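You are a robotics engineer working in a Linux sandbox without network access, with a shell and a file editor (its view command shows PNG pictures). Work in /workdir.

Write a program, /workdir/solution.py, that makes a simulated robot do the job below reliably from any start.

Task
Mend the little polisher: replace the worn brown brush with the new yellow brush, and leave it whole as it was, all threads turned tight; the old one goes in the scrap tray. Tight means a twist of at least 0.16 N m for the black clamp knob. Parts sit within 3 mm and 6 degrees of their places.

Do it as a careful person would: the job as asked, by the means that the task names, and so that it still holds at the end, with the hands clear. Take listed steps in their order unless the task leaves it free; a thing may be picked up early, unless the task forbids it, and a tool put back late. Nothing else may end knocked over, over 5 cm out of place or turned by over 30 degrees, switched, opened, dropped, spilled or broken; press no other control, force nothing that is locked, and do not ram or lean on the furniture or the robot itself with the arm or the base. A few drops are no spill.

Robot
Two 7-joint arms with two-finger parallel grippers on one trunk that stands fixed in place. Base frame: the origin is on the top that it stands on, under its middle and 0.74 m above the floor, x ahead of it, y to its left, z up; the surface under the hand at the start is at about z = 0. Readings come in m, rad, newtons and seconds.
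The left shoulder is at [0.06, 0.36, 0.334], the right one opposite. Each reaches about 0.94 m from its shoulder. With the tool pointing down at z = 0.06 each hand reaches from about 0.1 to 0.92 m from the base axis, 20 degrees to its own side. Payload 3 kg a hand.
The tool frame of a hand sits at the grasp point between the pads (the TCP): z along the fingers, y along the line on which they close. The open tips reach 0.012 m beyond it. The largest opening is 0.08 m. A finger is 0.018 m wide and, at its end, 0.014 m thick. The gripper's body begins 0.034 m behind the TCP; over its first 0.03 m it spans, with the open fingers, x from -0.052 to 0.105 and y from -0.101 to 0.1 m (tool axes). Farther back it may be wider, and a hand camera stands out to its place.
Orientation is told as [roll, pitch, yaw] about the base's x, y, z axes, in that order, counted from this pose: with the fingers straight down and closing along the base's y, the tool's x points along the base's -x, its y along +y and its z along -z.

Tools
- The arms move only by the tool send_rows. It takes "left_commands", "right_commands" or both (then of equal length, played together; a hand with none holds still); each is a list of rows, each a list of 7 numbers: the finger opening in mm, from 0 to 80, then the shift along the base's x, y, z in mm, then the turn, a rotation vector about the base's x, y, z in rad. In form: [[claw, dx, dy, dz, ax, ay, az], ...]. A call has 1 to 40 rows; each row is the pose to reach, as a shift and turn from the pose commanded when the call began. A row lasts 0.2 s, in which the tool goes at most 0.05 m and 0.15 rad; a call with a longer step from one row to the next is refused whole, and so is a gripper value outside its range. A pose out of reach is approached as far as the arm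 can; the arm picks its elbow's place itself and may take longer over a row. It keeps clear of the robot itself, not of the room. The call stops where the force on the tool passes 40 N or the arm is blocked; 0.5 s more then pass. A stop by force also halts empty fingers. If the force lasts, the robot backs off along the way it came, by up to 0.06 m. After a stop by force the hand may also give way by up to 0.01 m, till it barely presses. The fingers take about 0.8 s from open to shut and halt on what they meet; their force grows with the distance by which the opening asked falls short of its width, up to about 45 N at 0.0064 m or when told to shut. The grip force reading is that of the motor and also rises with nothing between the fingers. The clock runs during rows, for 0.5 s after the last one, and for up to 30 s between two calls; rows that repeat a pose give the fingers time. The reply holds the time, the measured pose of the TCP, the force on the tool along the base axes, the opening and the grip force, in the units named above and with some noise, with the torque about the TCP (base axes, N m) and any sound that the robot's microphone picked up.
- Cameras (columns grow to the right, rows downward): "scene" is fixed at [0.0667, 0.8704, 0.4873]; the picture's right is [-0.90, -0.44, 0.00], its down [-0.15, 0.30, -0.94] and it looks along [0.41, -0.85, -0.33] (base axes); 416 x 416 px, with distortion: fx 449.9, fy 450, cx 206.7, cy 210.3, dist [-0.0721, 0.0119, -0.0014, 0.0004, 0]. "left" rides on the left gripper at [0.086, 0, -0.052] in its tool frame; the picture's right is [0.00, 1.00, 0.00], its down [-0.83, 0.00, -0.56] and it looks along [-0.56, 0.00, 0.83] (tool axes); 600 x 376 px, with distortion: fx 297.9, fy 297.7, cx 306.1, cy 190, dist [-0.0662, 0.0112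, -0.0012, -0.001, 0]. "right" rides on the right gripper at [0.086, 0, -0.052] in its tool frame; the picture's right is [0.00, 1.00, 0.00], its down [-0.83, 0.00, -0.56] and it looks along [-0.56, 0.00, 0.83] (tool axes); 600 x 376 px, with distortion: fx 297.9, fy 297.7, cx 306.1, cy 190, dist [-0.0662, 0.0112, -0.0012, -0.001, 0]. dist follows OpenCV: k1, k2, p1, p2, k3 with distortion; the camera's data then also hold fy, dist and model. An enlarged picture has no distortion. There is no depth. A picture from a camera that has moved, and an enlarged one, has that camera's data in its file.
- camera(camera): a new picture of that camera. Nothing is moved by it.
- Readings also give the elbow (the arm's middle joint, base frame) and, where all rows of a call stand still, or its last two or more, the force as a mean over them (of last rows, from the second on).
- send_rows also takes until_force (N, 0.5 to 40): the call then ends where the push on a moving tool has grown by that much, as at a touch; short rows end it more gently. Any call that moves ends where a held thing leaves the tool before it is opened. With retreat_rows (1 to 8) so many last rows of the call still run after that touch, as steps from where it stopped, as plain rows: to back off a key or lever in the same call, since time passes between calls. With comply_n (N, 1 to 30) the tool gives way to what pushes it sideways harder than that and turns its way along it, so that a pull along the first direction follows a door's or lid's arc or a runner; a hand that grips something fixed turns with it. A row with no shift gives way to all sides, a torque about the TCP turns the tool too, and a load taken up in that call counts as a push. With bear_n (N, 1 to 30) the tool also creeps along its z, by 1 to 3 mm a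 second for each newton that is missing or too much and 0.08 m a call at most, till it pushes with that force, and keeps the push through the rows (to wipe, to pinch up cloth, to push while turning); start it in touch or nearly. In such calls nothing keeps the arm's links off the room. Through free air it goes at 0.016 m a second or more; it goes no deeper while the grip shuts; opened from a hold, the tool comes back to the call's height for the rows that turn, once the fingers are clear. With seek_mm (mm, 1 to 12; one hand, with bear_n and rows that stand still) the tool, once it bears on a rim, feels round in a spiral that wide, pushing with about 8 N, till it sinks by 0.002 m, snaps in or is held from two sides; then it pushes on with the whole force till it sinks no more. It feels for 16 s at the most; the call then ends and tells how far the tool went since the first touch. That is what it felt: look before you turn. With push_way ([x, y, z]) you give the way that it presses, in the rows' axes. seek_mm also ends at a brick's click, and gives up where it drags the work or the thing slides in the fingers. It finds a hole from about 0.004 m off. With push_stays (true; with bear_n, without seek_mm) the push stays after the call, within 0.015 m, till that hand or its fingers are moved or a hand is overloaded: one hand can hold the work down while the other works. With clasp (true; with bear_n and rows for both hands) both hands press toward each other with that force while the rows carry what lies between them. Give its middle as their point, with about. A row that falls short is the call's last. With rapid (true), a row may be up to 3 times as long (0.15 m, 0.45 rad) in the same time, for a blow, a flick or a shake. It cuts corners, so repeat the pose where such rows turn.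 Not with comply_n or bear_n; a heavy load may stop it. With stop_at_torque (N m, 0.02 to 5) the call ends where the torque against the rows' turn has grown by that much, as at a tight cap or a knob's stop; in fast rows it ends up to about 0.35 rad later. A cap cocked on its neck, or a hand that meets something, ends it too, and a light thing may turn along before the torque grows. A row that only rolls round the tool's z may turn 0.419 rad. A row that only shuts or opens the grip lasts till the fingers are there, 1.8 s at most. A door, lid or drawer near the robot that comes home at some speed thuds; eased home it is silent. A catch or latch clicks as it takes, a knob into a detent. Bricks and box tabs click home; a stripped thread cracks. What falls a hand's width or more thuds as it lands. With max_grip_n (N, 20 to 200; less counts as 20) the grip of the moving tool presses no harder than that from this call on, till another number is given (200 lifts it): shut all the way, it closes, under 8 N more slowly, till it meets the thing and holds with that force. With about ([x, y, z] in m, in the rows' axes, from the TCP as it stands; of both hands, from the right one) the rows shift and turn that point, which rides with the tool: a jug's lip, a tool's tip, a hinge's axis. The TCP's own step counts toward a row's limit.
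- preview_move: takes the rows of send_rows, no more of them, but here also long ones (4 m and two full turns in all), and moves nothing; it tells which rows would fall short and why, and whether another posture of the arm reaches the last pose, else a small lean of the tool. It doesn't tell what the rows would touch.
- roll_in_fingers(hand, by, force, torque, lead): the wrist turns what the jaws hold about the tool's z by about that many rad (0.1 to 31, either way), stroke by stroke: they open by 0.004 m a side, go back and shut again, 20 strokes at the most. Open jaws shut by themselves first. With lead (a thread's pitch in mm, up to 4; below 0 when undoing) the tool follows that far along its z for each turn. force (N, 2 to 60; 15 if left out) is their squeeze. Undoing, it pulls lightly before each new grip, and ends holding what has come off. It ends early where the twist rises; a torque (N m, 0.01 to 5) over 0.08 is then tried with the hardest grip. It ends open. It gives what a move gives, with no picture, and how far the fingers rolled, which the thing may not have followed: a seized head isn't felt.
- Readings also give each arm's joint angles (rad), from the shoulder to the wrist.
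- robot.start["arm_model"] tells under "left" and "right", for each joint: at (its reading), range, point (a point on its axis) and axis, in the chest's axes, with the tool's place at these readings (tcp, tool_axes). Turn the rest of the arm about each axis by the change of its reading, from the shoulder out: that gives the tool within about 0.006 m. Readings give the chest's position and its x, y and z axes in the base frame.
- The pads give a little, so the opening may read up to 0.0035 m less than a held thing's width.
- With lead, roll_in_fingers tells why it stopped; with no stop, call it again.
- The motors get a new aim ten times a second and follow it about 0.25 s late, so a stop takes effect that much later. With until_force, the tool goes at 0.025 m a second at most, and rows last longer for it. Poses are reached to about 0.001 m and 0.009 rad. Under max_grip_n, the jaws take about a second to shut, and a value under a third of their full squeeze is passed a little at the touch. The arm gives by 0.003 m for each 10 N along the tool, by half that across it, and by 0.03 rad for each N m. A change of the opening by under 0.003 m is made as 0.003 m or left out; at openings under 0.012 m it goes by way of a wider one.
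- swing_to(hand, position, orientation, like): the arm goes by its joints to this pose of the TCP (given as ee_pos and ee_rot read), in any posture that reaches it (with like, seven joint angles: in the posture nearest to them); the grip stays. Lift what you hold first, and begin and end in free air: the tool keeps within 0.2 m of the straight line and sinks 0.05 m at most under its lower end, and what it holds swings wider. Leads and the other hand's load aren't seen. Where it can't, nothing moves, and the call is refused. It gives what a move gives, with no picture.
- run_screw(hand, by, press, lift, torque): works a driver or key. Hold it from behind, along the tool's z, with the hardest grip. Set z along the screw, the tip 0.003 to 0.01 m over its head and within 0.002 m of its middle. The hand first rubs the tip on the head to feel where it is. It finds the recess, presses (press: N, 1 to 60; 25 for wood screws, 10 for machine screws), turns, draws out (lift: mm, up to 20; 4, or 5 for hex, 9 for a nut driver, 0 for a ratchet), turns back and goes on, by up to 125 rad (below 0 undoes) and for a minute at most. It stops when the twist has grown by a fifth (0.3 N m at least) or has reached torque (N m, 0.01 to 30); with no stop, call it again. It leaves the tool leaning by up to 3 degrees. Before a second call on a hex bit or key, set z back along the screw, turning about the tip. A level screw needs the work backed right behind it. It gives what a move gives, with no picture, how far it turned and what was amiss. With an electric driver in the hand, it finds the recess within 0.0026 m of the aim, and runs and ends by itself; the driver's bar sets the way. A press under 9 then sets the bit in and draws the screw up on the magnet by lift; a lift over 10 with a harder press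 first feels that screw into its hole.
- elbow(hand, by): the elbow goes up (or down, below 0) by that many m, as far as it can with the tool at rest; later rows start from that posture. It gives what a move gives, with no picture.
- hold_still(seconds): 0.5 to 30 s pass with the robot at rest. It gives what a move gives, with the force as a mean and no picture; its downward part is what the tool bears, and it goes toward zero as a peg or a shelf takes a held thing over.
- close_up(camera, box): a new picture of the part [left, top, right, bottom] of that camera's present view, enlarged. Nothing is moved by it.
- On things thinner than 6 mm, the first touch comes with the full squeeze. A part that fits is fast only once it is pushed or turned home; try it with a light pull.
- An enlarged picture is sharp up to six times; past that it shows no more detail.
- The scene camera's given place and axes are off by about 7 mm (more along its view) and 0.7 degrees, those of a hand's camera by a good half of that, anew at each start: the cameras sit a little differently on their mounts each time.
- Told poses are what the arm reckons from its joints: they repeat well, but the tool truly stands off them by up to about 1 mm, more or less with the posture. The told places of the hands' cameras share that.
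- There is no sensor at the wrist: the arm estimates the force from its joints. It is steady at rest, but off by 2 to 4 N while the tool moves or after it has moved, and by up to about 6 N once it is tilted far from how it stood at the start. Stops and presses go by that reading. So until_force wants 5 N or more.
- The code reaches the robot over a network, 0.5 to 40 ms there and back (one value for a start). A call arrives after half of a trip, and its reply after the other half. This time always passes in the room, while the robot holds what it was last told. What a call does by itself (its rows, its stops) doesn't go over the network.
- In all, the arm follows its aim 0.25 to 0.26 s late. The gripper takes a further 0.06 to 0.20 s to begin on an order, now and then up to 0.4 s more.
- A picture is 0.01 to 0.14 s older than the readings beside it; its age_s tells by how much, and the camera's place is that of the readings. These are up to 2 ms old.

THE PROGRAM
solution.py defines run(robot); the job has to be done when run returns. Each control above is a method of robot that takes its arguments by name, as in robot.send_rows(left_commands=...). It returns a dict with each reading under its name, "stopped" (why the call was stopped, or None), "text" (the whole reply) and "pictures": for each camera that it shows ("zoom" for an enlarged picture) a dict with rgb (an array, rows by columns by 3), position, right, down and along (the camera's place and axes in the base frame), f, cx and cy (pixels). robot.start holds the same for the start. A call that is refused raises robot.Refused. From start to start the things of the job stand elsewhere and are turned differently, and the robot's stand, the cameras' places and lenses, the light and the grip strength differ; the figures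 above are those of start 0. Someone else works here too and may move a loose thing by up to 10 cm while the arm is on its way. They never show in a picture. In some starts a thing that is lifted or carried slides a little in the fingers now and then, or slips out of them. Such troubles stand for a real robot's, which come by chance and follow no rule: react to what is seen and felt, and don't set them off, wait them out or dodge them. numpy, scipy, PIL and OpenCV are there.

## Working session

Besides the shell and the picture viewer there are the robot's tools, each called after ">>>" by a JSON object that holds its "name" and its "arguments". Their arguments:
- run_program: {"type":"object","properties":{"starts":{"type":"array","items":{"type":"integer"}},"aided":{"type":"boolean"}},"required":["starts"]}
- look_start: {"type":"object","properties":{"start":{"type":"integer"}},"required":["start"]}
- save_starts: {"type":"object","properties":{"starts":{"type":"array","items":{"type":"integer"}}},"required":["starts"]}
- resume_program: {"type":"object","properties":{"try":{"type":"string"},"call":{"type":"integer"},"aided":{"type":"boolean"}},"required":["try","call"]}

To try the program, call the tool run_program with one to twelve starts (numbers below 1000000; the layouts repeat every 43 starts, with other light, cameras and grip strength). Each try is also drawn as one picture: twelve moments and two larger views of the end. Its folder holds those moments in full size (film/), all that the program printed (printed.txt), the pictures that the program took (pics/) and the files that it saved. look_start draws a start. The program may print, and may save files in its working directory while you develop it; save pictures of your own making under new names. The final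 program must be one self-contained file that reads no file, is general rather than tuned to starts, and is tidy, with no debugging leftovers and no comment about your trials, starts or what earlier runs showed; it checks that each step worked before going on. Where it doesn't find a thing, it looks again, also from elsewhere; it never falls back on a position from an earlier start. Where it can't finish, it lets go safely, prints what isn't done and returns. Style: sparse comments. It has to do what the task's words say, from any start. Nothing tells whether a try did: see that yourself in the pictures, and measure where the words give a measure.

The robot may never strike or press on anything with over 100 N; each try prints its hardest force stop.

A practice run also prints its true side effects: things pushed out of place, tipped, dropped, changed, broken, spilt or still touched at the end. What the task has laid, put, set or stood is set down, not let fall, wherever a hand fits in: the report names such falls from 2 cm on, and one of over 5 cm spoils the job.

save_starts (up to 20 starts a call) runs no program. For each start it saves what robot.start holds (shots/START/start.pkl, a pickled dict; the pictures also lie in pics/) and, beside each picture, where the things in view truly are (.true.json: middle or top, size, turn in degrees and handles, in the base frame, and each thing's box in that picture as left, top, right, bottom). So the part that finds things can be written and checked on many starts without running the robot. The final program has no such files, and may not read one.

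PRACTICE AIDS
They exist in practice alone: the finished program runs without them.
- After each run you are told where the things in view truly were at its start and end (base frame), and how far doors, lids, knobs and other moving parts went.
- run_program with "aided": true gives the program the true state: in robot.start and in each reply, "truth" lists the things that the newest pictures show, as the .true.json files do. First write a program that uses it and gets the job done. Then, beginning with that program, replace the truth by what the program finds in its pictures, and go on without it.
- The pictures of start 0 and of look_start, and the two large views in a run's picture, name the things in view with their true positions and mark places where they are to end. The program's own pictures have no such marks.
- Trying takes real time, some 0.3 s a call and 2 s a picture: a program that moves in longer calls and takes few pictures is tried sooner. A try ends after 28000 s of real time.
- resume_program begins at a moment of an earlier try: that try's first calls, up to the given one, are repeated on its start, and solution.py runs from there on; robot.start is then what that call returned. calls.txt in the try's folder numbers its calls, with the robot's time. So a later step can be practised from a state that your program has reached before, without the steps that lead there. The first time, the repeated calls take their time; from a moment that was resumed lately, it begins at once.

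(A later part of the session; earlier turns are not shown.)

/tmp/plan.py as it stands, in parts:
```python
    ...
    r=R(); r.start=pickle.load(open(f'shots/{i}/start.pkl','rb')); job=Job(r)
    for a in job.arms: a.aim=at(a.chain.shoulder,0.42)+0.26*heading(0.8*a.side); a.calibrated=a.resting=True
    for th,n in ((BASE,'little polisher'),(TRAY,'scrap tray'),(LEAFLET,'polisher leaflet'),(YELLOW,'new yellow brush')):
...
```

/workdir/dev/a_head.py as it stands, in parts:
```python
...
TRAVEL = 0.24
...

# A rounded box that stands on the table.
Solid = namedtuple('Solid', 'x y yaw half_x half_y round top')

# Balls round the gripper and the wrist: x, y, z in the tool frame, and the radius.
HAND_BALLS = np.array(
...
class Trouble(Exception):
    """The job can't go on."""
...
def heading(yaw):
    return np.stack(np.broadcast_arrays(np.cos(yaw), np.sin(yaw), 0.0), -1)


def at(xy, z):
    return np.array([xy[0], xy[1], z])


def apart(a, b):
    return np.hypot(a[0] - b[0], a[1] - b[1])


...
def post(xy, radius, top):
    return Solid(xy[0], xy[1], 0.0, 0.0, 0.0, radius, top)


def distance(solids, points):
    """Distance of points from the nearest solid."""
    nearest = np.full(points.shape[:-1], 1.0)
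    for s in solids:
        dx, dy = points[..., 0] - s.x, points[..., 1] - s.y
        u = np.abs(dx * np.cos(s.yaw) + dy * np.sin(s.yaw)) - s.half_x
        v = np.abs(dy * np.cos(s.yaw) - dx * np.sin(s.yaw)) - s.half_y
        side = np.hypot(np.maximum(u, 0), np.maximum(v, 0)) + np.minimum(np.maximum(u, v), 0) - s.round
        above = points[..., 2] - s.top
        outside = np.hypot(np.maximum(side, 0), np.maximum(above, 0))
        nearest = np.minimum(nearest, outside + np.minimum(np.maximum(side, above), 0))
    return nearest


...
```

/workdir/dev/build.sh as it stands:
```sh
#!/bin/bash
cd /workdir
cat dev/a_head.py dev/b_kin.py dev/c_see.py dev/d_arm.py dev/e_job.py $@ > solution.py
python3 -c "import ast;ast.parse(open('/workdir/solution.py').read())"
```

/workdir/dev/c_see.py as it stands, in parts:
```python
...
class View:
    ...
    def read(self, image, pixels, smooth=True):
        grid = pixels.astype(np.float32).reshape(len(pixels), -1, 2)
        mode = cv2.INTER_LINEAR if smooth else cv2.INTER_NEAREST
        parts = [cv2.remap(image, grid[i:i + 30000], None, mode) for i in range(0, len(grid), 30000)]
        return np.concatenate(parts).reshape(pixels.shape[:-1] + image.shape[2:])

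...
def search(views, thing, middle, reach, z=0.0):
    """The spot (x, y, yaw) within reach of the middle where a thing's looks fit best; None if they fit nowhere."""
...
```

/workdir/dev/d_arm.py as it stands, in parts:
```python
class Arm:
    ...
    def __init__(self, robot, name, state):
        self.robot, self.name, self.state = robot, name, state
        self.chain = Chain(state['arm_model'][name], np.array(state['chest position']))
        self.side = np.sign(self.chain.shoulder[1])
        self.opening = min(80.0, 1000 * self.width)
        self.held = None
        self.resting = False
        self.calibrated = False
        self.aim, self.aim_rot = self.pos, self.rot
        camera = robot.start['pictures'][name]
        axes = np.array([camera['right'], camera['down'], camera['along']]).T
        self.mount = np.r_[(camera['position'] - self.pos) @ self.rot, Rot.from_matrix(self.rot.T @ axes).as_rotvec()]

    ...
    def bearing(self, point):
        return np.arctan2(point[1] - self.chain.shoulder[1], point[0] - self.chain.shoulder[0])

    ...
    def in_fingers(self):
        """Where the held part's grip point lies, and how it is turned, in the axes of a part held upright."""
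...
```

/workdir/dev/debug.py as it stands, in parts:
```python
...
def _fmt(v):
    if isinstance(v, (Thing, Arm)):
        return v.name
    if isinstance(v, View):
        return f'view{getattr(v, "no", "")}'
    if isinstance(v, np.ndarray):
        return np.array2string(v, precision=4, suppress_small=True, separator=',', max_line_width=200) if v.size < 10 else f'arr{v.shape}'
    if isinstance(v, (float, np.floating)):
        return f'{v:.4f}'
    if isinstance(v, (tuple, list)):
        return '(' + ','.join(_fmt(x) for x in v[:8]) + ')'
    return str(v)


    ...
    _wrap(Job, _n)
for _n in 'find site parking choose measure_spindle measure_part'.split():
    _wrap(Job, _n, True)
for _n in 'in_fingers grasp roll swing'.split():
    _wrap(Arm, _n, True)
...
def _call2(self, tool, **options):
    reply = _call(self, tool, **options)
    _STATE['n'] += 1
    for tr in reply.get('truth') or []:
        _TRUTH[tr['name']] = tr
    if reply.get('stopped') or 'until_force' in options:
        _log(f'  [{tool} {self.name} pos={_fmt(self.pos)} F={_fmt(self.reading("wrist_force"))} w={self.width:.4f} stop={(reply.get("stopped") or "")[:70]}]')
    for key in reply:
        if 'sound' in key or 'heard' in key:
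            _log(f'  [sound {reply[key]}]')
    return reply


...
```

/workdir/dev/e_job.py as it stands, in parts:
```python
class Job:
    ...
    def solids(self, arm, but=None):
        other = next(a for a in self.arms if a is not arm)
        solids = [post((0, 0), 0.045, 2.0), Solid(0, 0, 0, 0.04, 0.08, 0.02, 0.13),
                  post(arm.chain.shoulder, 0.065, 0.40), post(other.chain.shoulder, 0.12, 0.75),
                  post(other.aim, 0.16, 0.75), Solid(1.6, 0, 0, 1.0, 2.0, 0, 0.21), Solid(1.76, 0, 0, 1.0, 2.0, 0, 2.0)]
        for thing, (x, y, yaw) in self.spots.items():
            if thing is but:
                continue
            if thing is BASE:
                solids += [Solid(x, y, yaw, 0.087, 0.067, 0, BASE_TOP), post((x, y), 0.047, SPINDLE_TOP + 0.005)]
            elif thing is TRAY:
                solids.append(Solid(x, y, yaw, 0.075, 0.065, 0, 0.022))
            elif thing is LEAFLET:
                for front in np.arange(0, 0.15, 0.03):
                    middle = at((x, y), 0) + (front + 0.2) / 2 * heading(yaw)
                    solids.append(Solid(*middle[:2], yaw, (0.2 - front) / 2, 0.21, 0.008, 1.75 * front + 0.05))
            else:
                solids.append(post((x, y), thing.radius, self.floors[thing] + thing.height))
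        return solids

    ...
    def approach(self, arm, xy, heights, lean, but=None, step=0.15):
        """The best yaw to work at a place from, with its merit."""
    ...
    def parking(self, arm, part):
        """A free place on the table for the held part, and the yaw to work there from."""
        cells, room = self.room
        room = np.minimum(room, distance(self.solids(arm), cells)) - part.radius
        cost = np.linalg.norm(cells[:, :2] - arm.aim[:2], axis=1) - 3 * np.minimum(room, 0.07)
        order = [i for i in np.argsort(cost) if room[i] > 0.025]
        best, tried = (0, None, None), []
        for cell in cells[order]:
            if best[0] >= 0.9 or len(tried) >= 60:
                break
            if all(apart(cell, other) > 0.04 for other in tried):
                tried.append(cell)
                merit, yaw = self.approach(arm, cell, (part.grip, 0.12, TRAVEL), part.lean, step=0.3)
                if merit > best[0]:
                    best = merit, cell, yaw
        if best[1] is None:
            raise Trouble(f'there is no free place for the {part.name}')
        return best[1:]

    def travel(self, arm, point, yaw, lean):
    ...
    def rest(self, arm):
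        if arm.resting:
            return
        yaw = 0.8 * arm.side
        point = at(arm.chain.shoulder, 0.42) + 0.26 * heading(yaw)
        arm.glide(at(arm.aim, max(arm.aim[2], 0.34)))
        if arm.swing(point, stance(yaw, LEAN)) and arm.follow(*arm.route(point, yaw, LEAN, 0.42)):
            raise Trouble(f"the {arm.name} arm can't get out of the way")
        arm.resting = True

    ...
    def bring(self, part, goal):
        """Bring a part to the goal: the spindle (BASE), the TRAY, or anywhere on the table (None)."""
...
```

View /tmp/m.png

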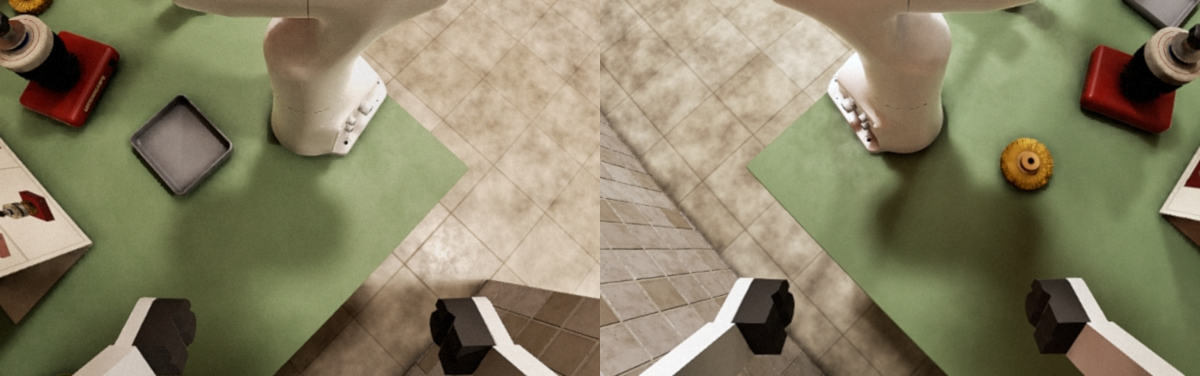

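```bash
cd /workdir && python3 - <<'EOF'
import re
def sub(f,a,b):
    s=open(f).read(); assert s.count(a)==1,(f,a,s.count(a)); open(f,'w').write(s.replace(a,b))
sub('dev/a_head.py',"""# A rounded box that stands on the table.
Solid = namedtuple('Solid', 'x y yaw half_x half_y round top')""","""# An upright box with rounded corners.
Solid = namedtuple('Solid', 'x y yaw half_x half_y round top bottom', defaults=[-1.0])""")
sub('dev/a_head.py',"above = points[..., 2] - s.top","above = np.maximum(points[..., 2] - s.top, s.bottom - points[..., 2])")
sub('dev/e_job.py',"""        other = next(a for a in self.arms if a is not arm)
        solids = [post((0, 0), 0.045, 2.0), Solid(0, 0, 0, 0.04, 0.08, 0.02, 0.13),
                  post(arm.chain.shoulder, 0.065, 0.40), post(other.chain.shoulder, 0.12, 0.75),
                  post(other.aim, 0.16, 0.75), Solid(1.6, 0, 0, 1.0, 2.0, 0, 0.21), Solid(1.76, 0, 0, 1.0, 2.0, 0, 2.0)]
""","""        \"\"\"What an arm has to keep clear of while the other one rests.\"\"\"
        solids = list(FIXTURES)
        for each in self.arms:
            x, y, _ = each.chain.shoulder
            solids += [post((x, y), 0.07, 0.14), post((x, y), 0.058, 0.4), Solid(x - 0.07, y, 0, 0.08, 0.1, 0, 0.04)]
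            if each is not arm:
                solids += [Solid(x, y, each.rest_yaw, 0, 0.07, 0.06, 0.75, 0.26),
                           Solid(*each.rest_point[:2], each.rest_yaw, 0.16, 0, 0.1, 0.75, 0.39)]
""")
sub('dev/a_head.py',"""# Balls round the gripper""","""# The robot's mast, the things along the back of the table, and the walls.
FIXTURES = (Solid(0, 0, 0, 0, 0, 0.03, 2.0), Solid(0, 0, 0, 0, 0, 0.05, 0.06), Solid(0, 0, 0, 0.075, 0.027, 0, 0.13),
            Solid(1.6, 0, 0, 1.0, 2.0, 0, 0.21), Solid(1.76, 0, 0, 1.0, 2.0, 0, 2.0),
            Solid(0, 1.88, 0, 2.0, 1.0, 0, 2.0), Solid(0, -1.88, 0, 2.0, 1.0, 0, 2.0))

# Balls round the gripper""")
sub('dev/d_arm.py',"""        self.opening = min(80.0""","""        self.rest_yaw = 1.3 * self.side
        self.rest_point = at(self.chain.shoulder, 0.42) + 0.24 * heading(self.rest_yaw)
        self.opening = min(80.0""")
sub('dev/e_job.py',"""        yaw = 0.8 * arm.side
        point = at(arm.chain.shoulder, 0.42) + 0.26 * heading(yaw)
""","""        point, yaw = arm.rest_point, arm.rest_yaw
""")
sub('dev/e_job.py',"""        best, tried = (0, None, None), []
        for cell in cells[order]:
            if best[0] >= 0.9 or len(tried) >= 60:
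                break
            if all(apart(cell, other) > 0.04 for other in tried):
                tried.append(cell)
                merit, yaw = self.approach(arm, cell, (part.grip, 0.12, TRAVEL), part.lean, step=0.3)
                if merit > best[0]:
                    best = merit, cell, yaw
        if best[1] is None:
            raise Trouble(f'there is no free place for the {part.name}')
        return best[1:]
""","""        places, tried = [], []
        for i in order:
            if len(places) >= 20 or len(tried) >= 120:
                break
            if all(apart(cells[i], other) > 0.03 for other in tried):
                tried.append(cells[i])
                merit, yaw = self.approach(arm, cells[i], (part.grip, 0.12, TRAVEL), part.lean, step=0.3)
                if merit > 0.1:
                    places.append((cost[i] + 0.04 * abs(yaw - arm.bearing(cells[i])) - 0.3 * min(merit, 0.7), i, yaw))
        if not places:
            raise Trouble(f'there is no free place for the {part.name}')
        _, i, yaw = min(places)
        return cells[i], yaw
""")
sub('dev/e_job.py',"- 3 * np.minimum(room, 0.07)","- 3 * np.minimum(room, 0.06)")
sub('dev/debug.py',"if v.size < 10 else","if v.size < 9 else")
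sub('dev/debug.py',"""    if reply.get('stopped') or 'until_force' in options:""","""    if reply.get('stopped'):""")
sub('dev/debug.py',"'find site parking choose","'find parking choose")
sub('dev/debug.py',"'in_fingers grasp roll swing'","'in_fingers grasp roll'")
sub('/tmp/plan.py',"a.aim=at(a.chain.shoulder,0.42)+0.26*heading(0.8*a.side); ","")
EOF
dev/build.sh; python3 /tmp/plan.py | awk '{print}' | cut -c1-130 | sed -n '1p;2p;4p;7p;11p;13p;17p;21p;23p;25p;26p;30p;37p;38p;43p'
```

```text
 0 |knob  1.0( 0.0)  0.8( 0.0) |worn  1.7( 1.2)  1.5( 0.0) |tray  0.8( 0.0)  1.2(-1.8) |yel  0.3( 2.0)  0.3(-0.3)
 1 |knob  1.4( 0.0) -2.5( 0.0) |worn  1.6( 2.1)  0.8( 0.0) |tray  1.4( 0.0)  1.6(-1.9) |yel  0.3( 2.2)  1.2(-0.8)
 3 |knob  0.2( 0.0) -2.5( 0.0) |worn  1.6( 2.0)  0.6( 0.0) |tray  1.6(-0.3)  1.7(-1.3) |yel -0.0( 2.4)  0.5( 1.5)
 6 |knob  1.5( 0.0)  0.1( 0.0) |worn  1.7( 1.7)  1.4( 0.0) |tray  1.4( 0.0)  1.4(-1.5) |yel -1.0( 1.0)  0.1( 0.0)
10 |knob  1.3( 0.0)  0.1( 0.0) |worn  1.4(-2.2)  1.4( 0.0) |tray  1.6( 0.3)  1.6(-1.2) |yel -1.1( 2.0)  0.2( 0.0)
12 |knob  1.4( 0.0)  0.4( 0.0) |worn  1.7( 1.5)  1.7( 0.0) |tray  1.0( 0.9)  1.2(-1.0) |yel -0.3( 0.9)  0.2( 0.0)
16 |knob  1.6( 0.0) -2.5( 0.0) |worn  1.6( 2.0)  1.3( 0.0) |tray  1.4( 0.0)  1.6(-1.9) |yel -0.0( 1.3)  0.3( 0.0)
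20 |knob  0.3( 0.0) -2.5( 0.0) |worn  1.6( 1.8)  0.7( 0.0) |tray  1.5( 0.0)  1.6(-1.5) |yel  0.9( 2.2)  0.7(-0.1)
22 |knob  1.4(-0.1) -2.5( 0.0) |worn  1.5( 2.1)  0.8( 0.0) |tray  1.6( 0.0)  1.6(-1.2) |yel                      
24 |knob  1.6( 0.0)  0.4( 0.0) |worn  1.6(-2.0)  1.6( 0.6) |tray  1.4( 0.0)  1.5(-1.8) |yel -0.2( 1.2)  0.3( 0.0)
25 |knob  1.2( 0.0)  0.3( 0.0) |worn  1.4( 2.2)  1.6( 0.1) |tray  1.6( 0.5)  1.7(-1.3) |yel -0.3( 2.2)  0.6( 0.0)
29 |knob  1.1( 0.0)  0.3( 0.0) |worn  1.7( 1.3)  1.7( 0.0) |tray  0.8(-0.3)  1.4(-2.4) |yel  0.4( 1.5)  0.3(-0.5)
36 |knob  1.7( 0.0)  0.2( 0.0) |worn  1.7( 1.8)  1.6( 0.0) |tray  1.1( 0.0)  1.5(-2.1) |yel  0.0( 1.0)  0.3( 0.0)
37 |knob  1.3(-0.3) -2.5( 0.0) |worn  1.5( 2.1)  0.6( 0.0) |tray  1.5( 0.6)  1.5(-0.1) |yel -4.6( 0.0)  0.2( 0.0)
42 |knob  1.4( 0.0)  0.2( 0.0) |worn  1.7( 1.5)  1.6( 0.0) |tray  1.2( 0.6)  1.4(-1.3) |yel -0.4( 1.8)  0.2(-0.3)
```

```bash
cd /workdir && dev/build.sh dev/debug.py && cat > dev/ev.py <<'EOF'
import sys,glob,re
for d in sorted(glob.glob(f'/workdir/runs/{sys.argv[1]}_start*')):
    print('==',d.split('/')[-1])
    try: L=open(d+'/log.txt').read().split('\n')
    except FileNotFoundError: continue
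    last=None
    for l in L:
        if 'bring(' in l: last=l.strip()
        if re.search(r'raised|sound|-> False|hunt\(|recover\(|Traceback|in_fingers.*None',l) or ('stop=' in l and 'changed by as much' not in l and 'come off' not in l and 'twist' not in l):
            if 'raised' in l and not re.search(r'!! (put_on|pick_up|take_off|park|scrap|bring|tighten|survey|calibrate|recover|withdraw) ',l): continue
            if last: print(last[:60]); last=None
            print(re.sub(r' +',' ',l)[:170])
EOF
```

```text
(no output)
```

>>> {"name": "run_program", "arguments": {"starts": [0,3,6,20,42,37], "aided": true}}

```text
start 0: the program ran to its end; ended at 60 s after 36 calls; force stops 0; side effects: none; picture: runs/016_start0/film.png
truly, at the start (base frame, m): little polisher middle [0.256, -0.017, 0.085], turned -57.0 degrees; black shine brush middle [0.256, -0.017, 0.102], turned -57.0 degrees; cream buffing wheel middle [0.256, -0.017, 0.131], turned -57.0 degrees; steel flange middle [0.256, -0.017, 0.152], turned -57.0 degrees; black clamp knob middle [0.256, -0.017, 0.169], turned -57.0 degrees; worn brown brush middle [0.256, -0.017, 0.061], turned -57.0 degrees; scrap tray top [0.26, 0.235, 0.004], turned -90.0 degrees; polisher leaflet middle [0.554, 0.036, 0.133], turned -91.0 degrees; waterproofing spray can middle [0.71, 0.53, 0.095], turned -90.0 degrees
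truly, at the end (base frame, m): little polisher middle [0.256, -0.017, 0.085], turned -57.0 degrees; new yellow brush middle [0.07, -0.185, 0.015], turned 70.0 degrees; black shine brush middle [0.256, -0.017, 0.102], turned -57.0 degrees; cream buffing wheel middle [0.256, -0.017, 0.131], turned -57.0 degrees; steel flange middle [0.256, -0.017, 0.152], turned -57.0 degrees; black clamp knob middle [0.256, -0.017, 0.169], turned -57.0 degrees; worn brown brush middle [0.256, -0.017, 0.061], turned -57.0 degrees; scrap tray top [0.26, 0.235, 0.004], turned -90.0 degrees
Not done: can't find the yellow brush
calls 36 pics 10 time 59.6 cpu 5

start 3: the program ran to its end; ended at 879 s after 361 calls; force stops 0; side effects: none; picture: runs/016_start3/film.png
truly, at the start (base frame, m): little polisher middle [0.142, -0.166, 0.085], turned -115.0 degrees; new yellow brush middle [0.356, -0.241, 0.015], turned 16.0 degrees; black shine brush middle [0.142, -0.166, 0.102], turned -115.0 degrees; cream buffing wheel middle [0.142, -0.166, 0.131], turned -115.0 degrees; steel flange middle [0.142, -0.166, 0.152], turned -115.0 degrees; black clamp knob middle [0.142, -0.166, 0.169], turned -115.0 degrees; scrap tray top [0.26, 0.035, 0.004], turned -90.0 degrees; polisher leaflet middle [0.585, -0.09, 0.133], turned -104.0 degrees
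truly, at the end (base frame, m): little polisher middle [0.142, -0.166, 0.085], turned -115.0 degrees; new yellow brush middle [0.142, -0.166, 0.061], turned -41.0 degrees; black shine brush middle [0.142, -0.166, 0.102], turned -128.0 degrees; cream buffing wheel middle [0.142, -0.166, 0.131], turned -52.0 degrees; steel flange middle [0.142, -0.166, 0.152], turned -140.0 degrees; black clamp knob middle [0.412, -0.175, 0.01], turned -89.0 degrees; worn brown brush middle [0.259, 0.038, 0.019], turned 139.0 degrees; scrap tray top [0.26, 0.035, 0.004], turned -90.0 degrees
Not done: neither arm can handle the knob where it is
calls 361 pics 76 time 879.1 cpu 24

start 6: the program ran to its end; ended at 366 s after 201 calls; force stops 0; side effects: none; picture: runs/016_start6/film.png
truly, at the start (base frame, m): little polisher middle [0.224, -0.098, 0.085], turned -89.0 degrees; new yellow brush middle [0.196, -0.321, 0.015], turned 80.0 degrees; black shine brush middle [0.224, -0.098, 0.102], turned -89.0 degrees; cream buffing wheel middle [0.224, -0.098, 0.131], turned -89.0 degrees; steel flange middle [0.224, -0.098, 0.152], turned -89.0 degrees; black clamp knob middle [0.224, -0.098, 0.169], turned -89.0 degrees; worn brown brush middle [0.224, -0.098, 0.061], turned -89.0 degrees; scrap tray top [0.26, 0.135, 0.004], turned -90.0 degrees; polisher leaflet middle [0.519, -0.207, 0.133], turned -100.0 degrees
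truly, at the end (base frame, m): little polisher middle [0.224, -0.098, 0.085], turned -89.0 degrees; new yellow brush middle [0.196, -0.321, 0.015], turned 80.0 degrees; black shine brush middle [0.224, -0.098, 0.102], turned -89.0 degrees; cream buffing wheel middle [0.224, -0.098, 0.131], turned -89.0 degrees; steel flange middle [0.224, -0.098, 0.152], turned -89.0 degrees; black clamp knob middle [0.224, -0.098, 0.169], turned -89.0 degrees; worn brown brush middle [0.224, -0.098, 0.061], turned -89.0 degrees; scrap tray top [0.26, 0.135, 0.004], turned -90.0 degrees
Not done: the knob can't be brought to its place
calls 201 pics 71 time 365.9 cpu 19

start 20: the program ran to its end; ended at 936 s after 326 calls; force stops 0; side effects: none; picture: runs/016_start20/film.png
truly, at the start (base frame, m): little polisher middle [0.145, -0.157, 0.085], turned -103.0 degrees; new yellow brush middle [0.285, -0.359, 0.015], turned 146.0 degrees; black shine brush middle [0.145, -0.157, 0.102], turned -103.0 degrees; cream buffing wheel middle [0.145, -0.157, 0.131], turned -103.0 degrees; steel flange middle [0.145, -0.157, 0.152], turned -103.0 degrees; black clamp knob middle [0.145, -0.157, 0.169], turned -103.0 degrees; worn brown brush middle [0.145, -0.157, 0.061], turned -103.0 degrees; scrap tray top [0.21, 0.085, 0.004], turned -90.0 degrees; polisher leaflet middle [0.517, -0.095, 0.133], turned -91.0 degrees; shoelace box middle [0.65, -0.63, 0.05], turned -97.0 degrees
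truly, at the end (base frame, m): little polisher middle [0.145, -0.157, 0.085], turned -104.0 degrees; new yellow brush middle [0.146, -0.157, 0.061], turned 112.0 degrees; black shine brush middle [0.145, -0.157, 0.102], turned -104.0 degrees; cream buffing wheel middle [0.145, -0.157, 0.131], turned -104.0 degrees; steel flange middle [0.145, -0.157, 0.152], turned -112.0 degrees; black clamp knob middle [0.145, -0.157, 0.169], turned -98.0 degrees; worn brown brush middle [0.207, 0.087, 0.019], turned 172.0 degrees; scrap tray top [0.21, 0.085, 0.004], turned -90.0 degrees
The polisher is mended.
calls 326 pics 70 time 935.7 cpu 25

start 42: the program ran to its end; ended at 59 s after 36 calls; force stops 0; side effects: none; picture: runs/016_start42/film.png
truly, at the start (base frame, m): little polisher middle [0.224, -0.081, 0.085], turned -109.0 degrees; new yellow brush middle [0.061, -0.2, 0.015], turned -167.0 degrees; black shine brush middle [0.224, -0.081, 0.102], turned -109.0 degrees; cream buffing wheel middle [0.224, -0.081, 0.131], turned -109.0 degrees; steel flange middle [0.224, -0.081, 0.152], turned -109.0 degrees; black clamp knob middle [0.224, -0.081, 0.169], turned -109.0 degrees; worn brown brush middle [0.224, -0.081, 0.061], turned -109.0 degrees; scrap tray top [0.26, 0.135, 0.004], turned -90.0 degrees; waterproofing spray can middle [0.71, 0.43, 0.095], turned -90.0 degrees; polisher leaflet middle [0.634, -0.11, 0.133], turned -92.0 degrees; leather grease tin middle [0.69, 0.32, 0.018], turned -60.0 degrees
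truly, at the end (base frame, m): little polisher middle [0.224, -0.081, 0.085], turned -109.0 degrees; new yellow brush middle [0.061, -0.2, 0.015], turned -167.0 degrees; black shine brush middle [0.224, -0.081, 0.102], turned -109.0 degrees; cream buffing wheel middle [0.224, -0.081, 0.131], turned -109.0 degrees; steel flange middle [0.224, -0.081, 0.152], turned -109.0 degrees; black clamp knob middle [0.224, -0.081, 0.169], turned -109.0 degrees; worn brown brush middle [0.224, -0.081, 0.061], turned -109.0 degrees; scrap tray top [0.26, 0.135, 0.004], turned -90.0 degrees
Not done: can't find the yellow brush
calls 36 pics 10 time 59.1 cpu 4

start 37: the program ran to its end; ended at 374 s after 58 calls; force stops 0; side effects: none; picture: runs/016_start37/film.png
truly, at the start (base frame, m): little polisher middle [0.213, -0.215, 0.085], turned -146.0 degrees; black shine brush middle [0.213, -0.215, 0.102], turned -146.0 degrees; cream buffing wheel middle [0.213, -0.215, 0.131], turned -146.0 degrees; steel flange middle [0.213, -0.215, 0.152], turned -146.0 degrees; black clamp knob middle [0.213, -0.215, 0.169], turned -146.0 degrees; worn brown brush middle [0.213, -0.215, 0.061], turned -146.0 degrees; scrap tray top [0.16, 0.035, 0.004], turned -90.0 degrees; polisher leaflet middle [0.486, -0.246, 0.133], turned -89.0 degrees; shoelace box middle [0.6, -0.68, 0.05], turned -97.0 degrees
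truly, at the end (base frame, m): little polisher middle [0.213, -0.215, 0.085], turned -146.0 degrees; new yellow brush middle [0.104, -0.509, 0.015], turned 71.0 degrees; black shine brush middle [0.213, -0.215, 0.102], turned -146.0 degrees; cream buffing wheel middle [0.213, -0.215, 0.131], turned -146.0 degrees; steel flange middle [0.213, -0.215, 0.152], turned -146.0 degrees; black clamp knob middle [0.213, -0.215, 0.173], turned -103.0 degrees; worn brown brush middle [0.213, -0.215, 0.061], turned -146.0 degrees; scrap tray top [0.16, 0.035, 0.004], turned -90.0 degrees
Not done: the knob doesn't come off
calls 58 pics 15 time 374.4 cpu 7
```

```bash
cd /workdir && python3 dev/ev.py 016
```

```text
== 016_start0
 27.6 #20 find(yellow brush,(view2,view4,view5,view6),(0.3200,0),(0.3200,0.6800)) -> False cpu 0.1
 43.2 #28 find(yellow brush,(view2,view4,view5,view6,view7,view8),(0.3200,0),(0.3200,0.6800)) -> False cpu 0.2
 59.6 #36 find(yellow brush,(view2,view4,view5,view6,view7,view8,view9,view10),(0.3200,0),(0.3200,0.6800)) -> False cpu 0.2
 59.6 #36 !! survey raised Trouble can't find the yellow brush line 725
== 016_start20
67.9 #43  bring(knob,None)
 80.6 #50 measure_spindle(view15) -> False spot=[ 0.1648,-0.0448, 1.4239] err_mm=[ 19.8 112.2] cpu 0.1
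514.9 #166 bring(spacer,polisher)
 538.0 #184 !! put_on raised Again line 1027
686.2 #274 bring(knob,polisher)
 711.1 #291 !! put_on raised Again line 1027
== 016_start3
328.9 #84  bring(buffing wheel,None)
 347.9 #93 [send_rows left pos=[ 0.1564,-0.1522, 0.2403] F=[-1.5, 0. ,-1.5] w=0.0208 stop=stopped in row 6 (left hand): the held thing left the tool; the comman]
 347.9 #93 !! park raised Slip line 514
 347.9 #93 recover(left,buffing wheel)
 350.3 #95 hunt(left,buffing wheel,[ 0.1564,-0.1522, 0.2403])
 352.7 #97 find(buffing wheel,(view20),[ 0.2564,-0.1522, 0.38 ],(0.3500,0.3500)) -> False cpu 0.0
 358.8 #100 find(buffing wheel,(view21),[0.2289,0.0342,0.38 ],(0.3500,0.3500)) -> False cpu 0.0
 362.5 #102 find(buffing wheel,(view22),[ 0.0536,-0.0903, 0.38 ],(0.3500,0.3500)) -> False cpu 0.0
 367.3 #104 find(buffing wheel,(view23),[0.42,0.18,0.45],(0.3500,0.3500)) -> False cpu 0.0
 370.2 #106 find(buffing wheel,(view24),[0.42,0.4 ,0.45],(0.3500,0.3500)) -> False cpu 0.1
 384.5 #110 find(buffing wheel,(view25),[ 0.42,-0.05, 0.45],(0.3500,0.3500)) -> False cpu 0.0
 384.5 #110 hunt -> False
492.8 #157 bring(worn brush,scrap tray)
 508.2 #164 [send_rows left pos=[ 0.1426,-0.1653, 0.1071] F=[-2. , 1.5,-3.6] w=0.0208 stop=stopped in row 3 (left hand): the held thing left the tool; the comman]
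 508.2 #164 !! take_off raised Slip line 514
 508.2 #164 recover(left,worn brush)
551.6 #184 bring(yellow brush,polisher)
 592.8 #204 [send_rows right pos=[ 0.1425,-0.1648, 0.0796] F=[-0.7, 0.3, 1.6] w=0.0300 stop=stopped in row 5 (right hand): the force on the tool changed by as muc]
599.8 #206 bring(spacer,polisher)
 642.1 #229 !! put_on raised Again line 1027
 685.4 #254 !! put_on raised Again line 1027
731.8 #281 bring(black brush,polisher)
 774.2 #303 [send_rows right pos=[ 0.1419,-0.166 , 0.1201] F=[-1. , 2. , 1.2] w=0.0312 stop=stopped in row 5 (right hand): the force on the tool changed by as muc]
779.7 #305 bring(buffing wheel,polisher)
 812.1 #324 [send_rows right pos=[ 0.1414,-0.1658, 0.1497] F=[-0.1, 1. , 2.5] w=0.0308 stop=stopped in row 5 (right hand): the force on the tool changed by as muc]
861.0 #350 bring(knob,polisher)
 870.6 #356 measure_part(view75,knob,0.0070) -> False spot=[ 0.3261,-0.126 , 0. ] err_mm=[-85.9 49. ] cpu 0.1
 870.6 #356 !! pick_up raised Again line 956
 874.6 #359 !! pick_up raised Again line 952
 874.6 #359 !! bring raised Trouble neither arm can handle the knob where it is line 817
== 016_start37
66.8 #43  bring(knob,None)
 368.4 #56 !! take_off raised Trouble the knob doesn't come off line 940
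 368.4 #56 !! bring raised Trouble the knob doesn't come off line 940
== 016_start42
 27.6 #20 find(yellow brush,(view2,view4,view5,view6),(0.3200,0),(0.3200,0.6800)) -> False cpu 0.1
 42.6 #28 find(yellow brush,(view2,view4,view5,view6,view7,view8),(0.3200,0),(0.3200,0.6800)) -> False cpu 0.1
 59.1 #36 find(yellow brush,(view2,view4,view5,view6,view7,view8,view9,view10),(0.3200,0),(0.3200,0.6800)) -> False cpu 0.2
 59.1 #36 !! survey raised Trouble can't find the yellow brush line 725
== 016_start6
65.2 #43  bring(knob,None)
 73.8 #47 find(polisher,(view15),[ 0.2245,-0.0983,-1.5358],(0.1300,0.1300)) -> False spot=[ 0.2245,-0.0983,-1.5358] err_mm=[ 0.5 -0.3] cpu 0.0
 73.8 #47 measure_spindle(view15) -> False spot=[ 0.2245,-0.0983,-1.5358] err_mm=[ 0.5 -0.3] cpu 0.1
 73.8 #47 hunt(left,polisher,[ 0.2245,-0.0983,-1.5358])
 88.3 #53 measure_spindle(view17) -> False spot=[ 0.2171, 0.0126,-1.4777] err_mm=[ -6.9 110.6] cpu 0.2
 90.6 #55 measure_spindle(view18) -> False spot=[ 0.243,-0.076,-0.038] err_mm=[19. 22.] cpu 0.1
 92.9 #57 measure_spindle(view19) -> False spot=[ 0.2437,-0.0816,-0.0737] err_mm=[19.7 16.4] cpu 0.1
 92.9 #57 hunt(left,polisher,[ 0.243,-0.076,-0.038])
 100.2 #60 !! take_off raised Again line 900
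 108.8 #64 measure_spindle(view21) -> False spot=[ 0.2433,-0.083 ,-0.0352] err_mm=[19.3 15. ] cpu 0.1
 110.7 #66 measure_spindle(view22) -> False spot=[ 0.2153, 0.0109,-1.4725] err_mm=[ -8.7 108.9] cpu 0.1
 113.0 #68 measure_spindle(view23) -> False spot=[ 0.2 ,-0.0727, 0.0317] err_mm=[-24. 25.3] cpu 0.1
 115.3 #70 measure_spindle(view24) -> False spot=[ 0.2183, 0.0138,-1.5166] err_mm=[ -5.7 111.8] cpu 0.1
 115.3 #70 !! take_off raised Again line 900
 133.2 #78 measure_spindle(view26) -> False spot=[ 0.1966,-0.2121, 1.1661] err_mm=[ -27.4 -114.1] cpu 0.1
 133.2 #78 !! take_off raised Again line 900
 156.0 #87 measure_spindle(view28) -> False spot=[ 0.2011, 0.0177,-1.2445] err_mm=[-22.9 115.7] cpu 0.1
 158.5 #89 measure_spindle(view29) -> False spot=[ 0.2008,-0.0713, 0.0412] err_mm=[-23.2 26.7] cpu 0.1
 160.7 #91 measure_spindle(view30) -> False spot=[ 0.2431,-0.0814,-0.0235] err_mm=[19.1 16.6] cpu 0.1
 160.7 #91 !! take_off raised Again line 900
 164.0 #94 measure_spindle(view31) -> False spot=[ 0.2148, 0.0115,-1.4813] err_mm=[ -9.2 109.5] cpu 0.1
 166.3 #96 measure_spindle(view32) -> False spot=[ 0.243 ,-0.0754,-0.0362] err_mm=[19. 22.6] cpu 0.2
 168.6 #98 measure_spindle(view33) -> False spot=[0.2262,0.0119,1.5327] err_mm=[ 2.2 109.9] cpu 0.1
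 170.9 #100 measure_spindle(view34) -> False spot=[ 0.2436,-0.0749,-0.0454] err_mm=[19.6 23.1] cpu 0.1
 170.9 #100 !! take_off raised Again line 900
 174.6 #103 measure_spindle(view35) -> False spot=[ 0.2437,-0.0821,-0.0771] err_mm=[19.7 15.9] cpu 0.1
 174.6 #103 hunt(left,polisher,[ 0.2436,-0.0749,-0.0454])
 188.6 #109 find(polisher,(view37),[ 0.2105,-0.1167, 0.0036],(0.1300,0.1300)) -> False spot=[ 0.2105,-0.1167, 0.0036] err_mm=[-13.5 -18.7] cpu 0.0
 188.6 #109 measure_spindle(view37) -> False spot=[ 0.2105,-0.1167, 0.0036] err_mm=[-13.5 -18.7] cpu 0.1
 188.6 #109 hunt(left,polisher,[ 0.2105,-0.1167, 0.0036])
 203.9 #115 measure_spindle(view39) -> False spot=[ 0.2445,-0.0822, 0.0521] err_mm=[20.5 15.8] cpu 0.2
 205.9 #117 measure_spindle(view40) -> False spot=[ 0.2166, 0.0118,-1.4907] err_mm=[ -7.4 109.8] cpu 0.1
 205.9 #117 !! take_off raised Again line 900
 209.6 #120 measure_spindle(view41) -> False spot=[ 0.2431,-0.0747,-0.0356] err_mm=[19.1 23.3] cpu 0.1
 211.9 #122 measure_spindle(view42) -> False spot=[0.2261,0.012 ,1.5299] err_mm=[ 2.1 110. ] cpu 0.1
 214.1 #124 measure_spindle(view43) -> False spot=[ 0.2433,-0.0741,-0.0426] err_mm=[19.3 23.9] cpu 0.1
 216.4 #126 measure_spindle(view44) -> False spot=[0.2278,0.0133,1.5058] err_mm=[ 3.8 111.3] cpu 0.1
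 216.4 #126 !! take_off raised Again line 900
 220.1 #129 measure_spindle(view45) -> False spot=[ 0.2428,-0.0745,-0.0446] err_mm=[18.8 23.5] cpu 0.1
 222.4 #131 measure_spindle(view46) -> False spot=[0.2316,0.0154,1.4449] err_mm=[ 7.6 113.4] cpu 0.1
 224.7 #133 measure_spindle(view47) -> False spot=[ 0.2016,-0.072 , 0.0463] err_mm=[-22.4 26. ] cpu 0.1
 227.0 #135 measure_spindle(view48) -> False spot=[ 0.2433,-0.082 ,-0.0314] err_mm=[19.3 16. ] cpu 0.1
 227.0 #135 !! take_off raised Again line 900
 230.3 #138 measure_spindle(view49) -> False spot=[ 0.2163, 0.0117,-1.4761] err_mm=[ -7.7 109.7] cpu 0.1
 232.6 #140 measure_spindle(view50) -> False spot=[ 0.243 ,-0.0752,-0.0367] err_mm=[19. 22.8] cpu 0.1
 234.9 #142 measure_spindle(view51) -> False spot=[ 0.244 ,-0.0817,-0.0806] err_mm=[20. 16.3] cpu 0.1
 234.9 #142 hunt(left,polisher,[ 0.243 ,-0.0752,-0.0367])
 248.9 #148 find(polisher,(view53),[ 0.2106,-0.1164, 0.0081],(0.1300,0.1300)) -> False spot=[ 0.2106,-0.1164, 0.0081] err_mm=[-13.4 -18.4] cpu 0.0
 248.9 #148 measure_spindle(view53) -> False spot=[ 0.2106,-0.1164, 0.0081] err_mm=[-13.4 -18.4] cpu 0.1
 248.9 #148 hunt(left,polisher,[ 0.2106,-0.1164, 0.0081])
 256.4 #151 !! take_off raised Again line 900
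 265.6 #155 measure_spindle(view55) -> False spot=[ 0.2437,-0.0837,-0.0608] err_mm=[19.7 14.3] cpu 0.1
 267.6 #157 measure_spindle(view56) -> False spot=[ 0.2168, 0.0125,-1.4953] err_mm=[ -7.2 110.5] cpu 0.1
 269.9 #159 measure_spindle(view57) -> False spot=[ 0.2432,-0.0759,-0.0382] err_mm=[19.2 22.1] cpu 0.1
 272.2 #161 measure_spindle(view58) -> False spot=[ 0.244 ,-0.0816,-0.0716] err_mm=[20. 16.4] cpu 0.1
 272.2 #161 hunt(left,polisher,[ 0.2432,-0.0759,-0.0382])
 279.4 #164 !! take_off raised Again line 900
 288.0 #168 find(polisher,(view60),[ 0.2089,-0.1155,-0.0125],(0.1300,0.1300)) -> False spot=[ 0.2089,-0.1155,-0.0125] err_mm=[-15.1 -17.5] cpu 0.0
 288.0 #168 measure_spindle(view60) -> False spot=[ 0.2089,-0.1155,-0.0125] err_mm=[-15.1 -17.5] cpu 0.1
 288.0 #168 hunt(left,polisher,[ 0.2089,-0.1155,-0.0125])
 303.3 #174 measure_spindle(view62) -> False spot=[ 0.2014, 0.0178,-1.2528] err_mm=[-22.6 115.8] cpu 0.1
 305.9 #176 measure_spindle(view63) -> False spot=[ 0.2429,-0.0751,-0.0238] err_mm=[18.9 22.9] cpu 0.1
 308.2 #178 measure_spindle(view64) -> False spot=[ 0.2438,-0.0812,-0.0735] err_mm=[19.8 16.8] cpu 0.1
 308.2 #178 hunt(left,polisher,[ 0.2429,-0.0751,-0.0238])
 315.1 #181 !! take_off raised Again line 900
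 323.3 #185 find(polisher,(view66),[ 0.2104,-0.1157, 0.002 ],(0.1300,0.1300)) -> False spot=[ 0.2104,-0.1157, 0.002 ] err_mm=[-13.6 -17.7] cpu 0.0
 323.3 #185 measure_spindle(view66) -> False spot=[ 0.2104,-0.1157, 0.002 ] err_mm=[-13.6 -17.7] cpu 0.1
 323.3 #185 hunt(left,polisher,[ 0.2104,-0.1157, 0.002 ])
 338.7 #191 find(polisher,(view68),[ 0.2233,-0.0997,-1.5285],(0.1300,0.1300)) -> False spot=[ 0.2233,-0.0997,-1.5285] err_mm=[-0.7 -1.7] cpu 0.0
 338.7 #191 measure_spindle(view68) -> False spot=[ 0.2233,-0.0997,-1.5285] err_mm=[-0.7 -1.7] cpu 0.1
 338.7 #191 hunt(left,polisher,[ 0.2233,-0.0997,-1.5285])
 353.2 #197 measure_spindle(view70) -> False spot=[ 0.2011, 0.0182,-1.253 ] err_mm=[-22.9 116.2] cpu 0.1
 355.7 #199 measure_spindle(view71) -> False spot=[ 0.2432,-0.0745,-0.0222] err_mm=[19.2 23.5] cpu 0.1
 355.7 #199 !! take_off raised Again line 900
 355.7 #199 !! bring raised Trouble the knob can't be brought to its place line 1084
```

```bash
cd /workdir && sed -n '1027p;956p' runs/016_start20/solution.py; f(){ awk -v a=$2 -v b=$3 '$1>=a && $1<=b' runs/$1/log.txt | sed 's/  */ /g' | cut -c1-200; }; f 016_start37 66 370; echo; f 016_start20 525 540; echo; f 016_start20 700 712; echo; f 016_start3 630 645; f 016_start3 675 686; f 016_start3 861 875
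```

```text
            raise Again
            raise Again
 66.8 #43 fit(view12,wheel,[ 0.2145,-0.2171, 0.116 ],(0.0090,0.0090,0,0,0,0)) -> ([-0.0006, 0.001 , 0. , 0. , 0. , 0. ],1.0000) cpu 0.0
 66.8 #43 fit(view13,wheel,[ 0.2145,-0.2171, 0.116 ],(0.0090,0.0090,0,0,0,0)) -> ([-0.0009, 0.0011, 0. , 0. , 0. , 0. ],1.0000) cpu 0.0
 66.8 #43 fit(view14,wheel,[ 0.2145,-0.2171, 0.116 ],(0.0090,0.0090,0,0,0,0)) -> ([-0.0011, 0.0016, 0. , 0. , 0. , 0. ],0.9778) cpu 0.0
 66.8 #43 mount_by_part((view12,view13,view14),[ 0.0879, 0.0004,-0.0535,-0.4669,-0.4641, 1.5158],wheel,[ 0.2145,-0.2171, 0.116 ]) -> ([ 0.0879,-0.0002,-0.0535,-0.4696,-0.4606, 1.512 ],[ 0.2131,-0.2155
 66.8 #43 calibrate -> None spot=[ 0.2131,-0.2155, 0.6028] err_mm=[ 0.1 -0.5]
 66.8 #43 bring(knob,None)
 66.8 #43 choose(knob,None) -> left cpu 0.1
 66.8 #43 take_off(left,knob)
 68.9 #44 reach_spindle(left,knob)
 68.9 #44 travel(left,[ 0.2131,-0.2155, 0.22 ],-1.6108,0.0000)
 79.2 #50 fit(view15,wheel,[ 0.2131,-0.2155, 0.116 ],(0.0030,0.0030,0,0,0,0)) -> ([0. ,0.0008,0. ,0. ,0. ,0. ],0.6250) cpu 0.0
 79.2 #50 measure_spindle(view15) -> True spot=[ 0.2132,-0.2146, 0.6028] err_mm=[0.2 0.4] cpu 0.0
 79.2 #50 reach_spindle -> -1.6108
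 82.5 #52 unscrew(left)
 158.3 #53 roll(left,-20) -> (,7.2080) cpu 0.2
 224.6 #54 roll(left,-20) -> (,5.0610) cpu 0.1
 295.9 #55 roll(left,-20) -> (,3.8400) cpu 0.1
 368.4 #56 roll(left,-20) -> (,3.4910) cpu 0.1
 368.4 #56 !! unscrew raised Trouble the knob doesn't come off line 940
 368.4 #56 !! take_off raised Trouble the knob doesn't come off line 940
 368.4 #56 !! bring raised Trouble the knob doesn't come off line 940
 368.4 #56 withdraw()

 525.7 #174 grasp(left,spacer) -> True cpu 0.0
 527.0 #175 put_on(left,spacer)
 527.0 #175 reach_spindle(left,spacer)
 527.0 #175 lookout(left,[ 0.1455,-0.1571, 0.075 ],0.0280,0.3931,0.7854)
 527.0 #176 travel(left,[ 0.201 ,-0.1341, 0.24 ],0.3931,0.7854)
 530.5 #178 lookout -> view39
 530.5 #178 fit(view39,yellow brush,[ 0.1455,-0.1571, 0.0798],(0.0030,0.0030,0,0,0,0)) -> ([ 0.0001,-0.0005, 0. , 0. , 0. , 0. ],0.4948) cpu 0.1
 530.5 #178 find(polisher,(view39),[ 0.1455,-0.1571, 1.3385],(0.1300,0.1300)) -> True spot=[ 0.1449,-0.1566, 1.3532] err_mm=[-0.1 0.4] cpu 0.0
 530.5 #178 fit(view39,yellow brush,[ 0.1449,-0.1566, 0.0798],(0.0100,0.0100,0,0,0,0)) -> ([ 0.0007,-0.001 , 0. , 0. , 0. , 0. ],0.4948) cpu 0.1
 530.5 #178 measure_spindle(view39) -> True spot=[ 0.1456,-0.1576, 1.3532] err_mm=[ 0.6 -0.6] cpu 0.2
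 530.5 #178 reach_spindle -> 0.3931
 532.1 #180 fit(view40,spacer,[ 0.1455,-0.158 , 0.2013],(0.0060,0.0010,0.0070,0.0300,0.3000,0),arr(3, 3)) -> ([ 0.0007,-0.0003,-0.004 , 0.0275,-0.0179, 0. ],0.6373) cpu 0.1
 532.1 #180 in_fingers(left) -> [ 0.0007,-0.0003,-0.004 , 0.0275,-0.0179, 0. ] cpu 0.2
 535.4 #182 [send_rows left pos=[ 0.145 ,-0.157 , 0.1715] F=[1.2,3.8,0.7] w=0.0274 stop=stopped in row 6 (left hand): the force on the tool changed by as much]
 536.4 #183 [send_rows left pos=[ 0.145 ,-0.1568, 0.1713] F=[1.1,1. ,1.1] w=0.0274 stop=stopped in row 2 (left hand): the force on the tool changed by as much]
 536.4 #183 lift(left,0.1990)
 538.0 #184 !! put_on raised Again line 1027
 538.0 #184 park(left)
 538.0 #184 parking(left,spacer) -> ([ 0.25,-0.25, 0. ],0.2311) cpu 2.3
 538.0 #184 set_down(left,[ 0.25,-0.25, 0. ],0.0000,0.2311)
 538.0 #184 travel(left,[ 0.25 ,-0.25 , 0.057],0.2311,0.7854)

 700.5 #283 put_on(left,knob)
 700.5 #283 reach_spindle(left,knob)
 700.5 #283 lookout(left,[ 0.1453,-0.1575, 0.159 ],0.0280,-1.4074,0.0000)
 700.5 #284 travel(left,[ 0.1453,-0.1575, 0.24 ],-1.4074,0.0000)
 705.6 #286 lookout -> view65
 705.6 #286 fit(view65,flange,[ 0.1453,-0.1575, 0.1638],(0.0030,0.0030,0,0,0,0)) -> ([-0.0005, 0.0001, 0. , 0. , 0. , 0. ],0.7153) cpu 0.0
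 705.6 #286 measure_spindle(view65) -> True spot=[ 0.1448,-0.1574, 1.351 ] err_mm=[-0.2 -0.4] cpu 0.0
 705.6 #286 reach_spindle -> -1.4074
 710.3 #290 [send_rows left pos=[ 0.1452,-0.1576, 0.1835] F=[ 0.9,-0.1, 1.5] w=0.0373 stop=stopped in row 4 (left hand): the force on the tool changed by as much]
 710.3 #290 lift(left,0.1920)
 711.1 #291 !! put_on raised Again line 1027
 711.1 #291 park(left)
 711.1 #291 parking(left,knob) -> ([ 0.325,-0.075, 0. ],-0.4237) cpu 0.5
 711.1 #291 set_down(left,[ 0.325,-0.075, 0. ],0.0000,-0.4237)
 711.1 #291 travel(left,[ 0.325,-0.075, 0.054],-0.4237,0.0000)

 633.2 #222 lookout -> view45
 633.2 #222 fit(view45,yellow brush,[ 0.1422,-0.1658, 0.0798],(0.0030,0.0030,0,0,0,0)) -> ([-0.0003, 0.0001, 0. , 0. , 0. , 0. ],0.5781) cpu 0.0
 633.2 #222 find(polisher,(view45),[ 0.1422,-0.1658, 1.1447],(0.1300,0.1300)) -> True spot=[ 0.1421,-0.1648, 1.1393] err_mm=[0.1 1.2] cpu 0.0
 633.2 #222 fit(view45,yellow brush,[ 0.1421,-0.1648, 0.0798],(0.0100,0.0100,0,0,0,0)) -> ([-0.0002,-0.0009, 0. , 0. , 0. , 0. ],0.5781) cpu 0.1
 633.2 #222 measure_spindle(view45) -> True spot=[ 0.1419,-0.1657, 1.1393] err_mm=[-0.1 0.3] cpu 0.1
 633.2 #222 reach_spindle -> 0.5341
 634.8 #224 fit(view46,spacer,[ 0.1421,-0.1658, 0.2005],(0.0060,0.0010,0.0070,0.0300,0.3000,0),arr(3, 3)) -> ([ 0.0007, 0.0005,-0.0032, 0.0086,-0.0193, 0. ],0.6273) cpu 0.2
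 634.8 #224 in_fingers(left) -> [ 0.0007, 0.0005,-0.0032, 0.0086,-0.0193, 0. ] cpu 0.3
 638.1 #226 [send_rows left pos=[ 0.1418,-0.1665, 0.1695] F=[-0.4, 2.4,-1.8] w=0.0274 stop=stopped in row 6 (left hand): the force on the tool changed by as much]
 639.2 #227 [send_rows left pos=[ 0.1426,-0.1657, 0.1639] F=[ 0.2, 5.4,-1.8] w=0.0274 stop=stopped in row 3 (left hand): the force on the tool changed by as much]
 640.2 #228 [send_rows left pos=[ 0.1426,-0.1653, 0.1632] F=[-0.1, 4.3,-1.4] w=0.0274 stop=stopped in row 2 (left hand): the force on the tool changed by as much]
 640.2 #228 lift(left,0.1982)
 642.1 #229 !! put_on raised Again line 1027
 642.1 #229 park(left)
 642.1 #229 parking(left,spacer) -> ([ 0.25 ,-0.225, 0. ],-0.3569) cpu 0.6
 642.1 #229 set_down(left,[ 0.25 ,-0.225, 0. ],0.0000,-0.3569)
 642.1 #229 travel(left,[ 0.25 ,-0.225, 0.057],-0.3569,0.7854)
 680.6 #253 lift(left,0.1988)
 685.4 #254 !! put_on raised Again line 1027
 685.4 #254 park(left)
 685.4 #254 parking(left,spacer) -> ([ 0.25 ,-0.225, 0. ],-0.3569) cpu 0.6
 685.4 #254 set_down(left,[ 0.25 ,-0.225, 0. ],0.0000,-0.3569)
 685.4 #254 travel(left,[ 0.25 ,-0.225, 0.057],-0.3569,0.7854)
 861.0 #350 bring(knob,polisher)
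 861.0 #350 choose(knob,polisher) -> left cpu 0.2
 861.0 #350 pick_up(left,knob)
 862.5 #351 travel(left,[ 0.326 ,-0.1256, 0.24 ],-0.7697,0.0000)
 868.4 #354 find(knob,(view74),[ 0.326 ,-0.1256, 0. ],(0.1300,0.1300)) -> True spot=[ 0.3261,-0.126 , 0. ] err_mm=[ 1.1 -0. ] cpu 0.0
 870.6 #356 fit(view75,knob,[ 0.3261,-0.126 , 0.014 ],(0.0070,0.0070,0,0,0,0.5300)) -> ([0.0066,0.003 ,0. ,0. ,0. ,0.4803],0.1571) cpu 0.1
 870.6 #356 measure_part(view75,knob,0.0070) -> False spot=[ 0.3261,-0.126 , 0. ] err_mm=[-85.9 49. ] cpu 0.1
 870.6 #356 !! pick_up raised Again line 956
 870.6 #356 choose(knob,polisher) -> left cpu 0.2
 870.6 #356 pick_up(left,knob)
 872.3 #357 travel(left,[ 0.3261,-0.126 , 0.24 ],-0.7699,0.0000)
 874.6 #359 find(knob,(view76),[ 0.3261,-0.126 , 0. ],(0.1300,0.1300)) -> True spot=[ 0.4132,-0.176 , 0. ] err_mm=[ 1.2 -1. ] cpu 0.0
 874.6 #359 !! pick_up raised Again line 952
 874.6 #359 !! choose raised Trouble neither arm can handle the knob where it is line 817
 874.6 #359 !! bring raised Trouble neither arm can handle the knob where it is line 817
 874.6 #359 withdraw()
```

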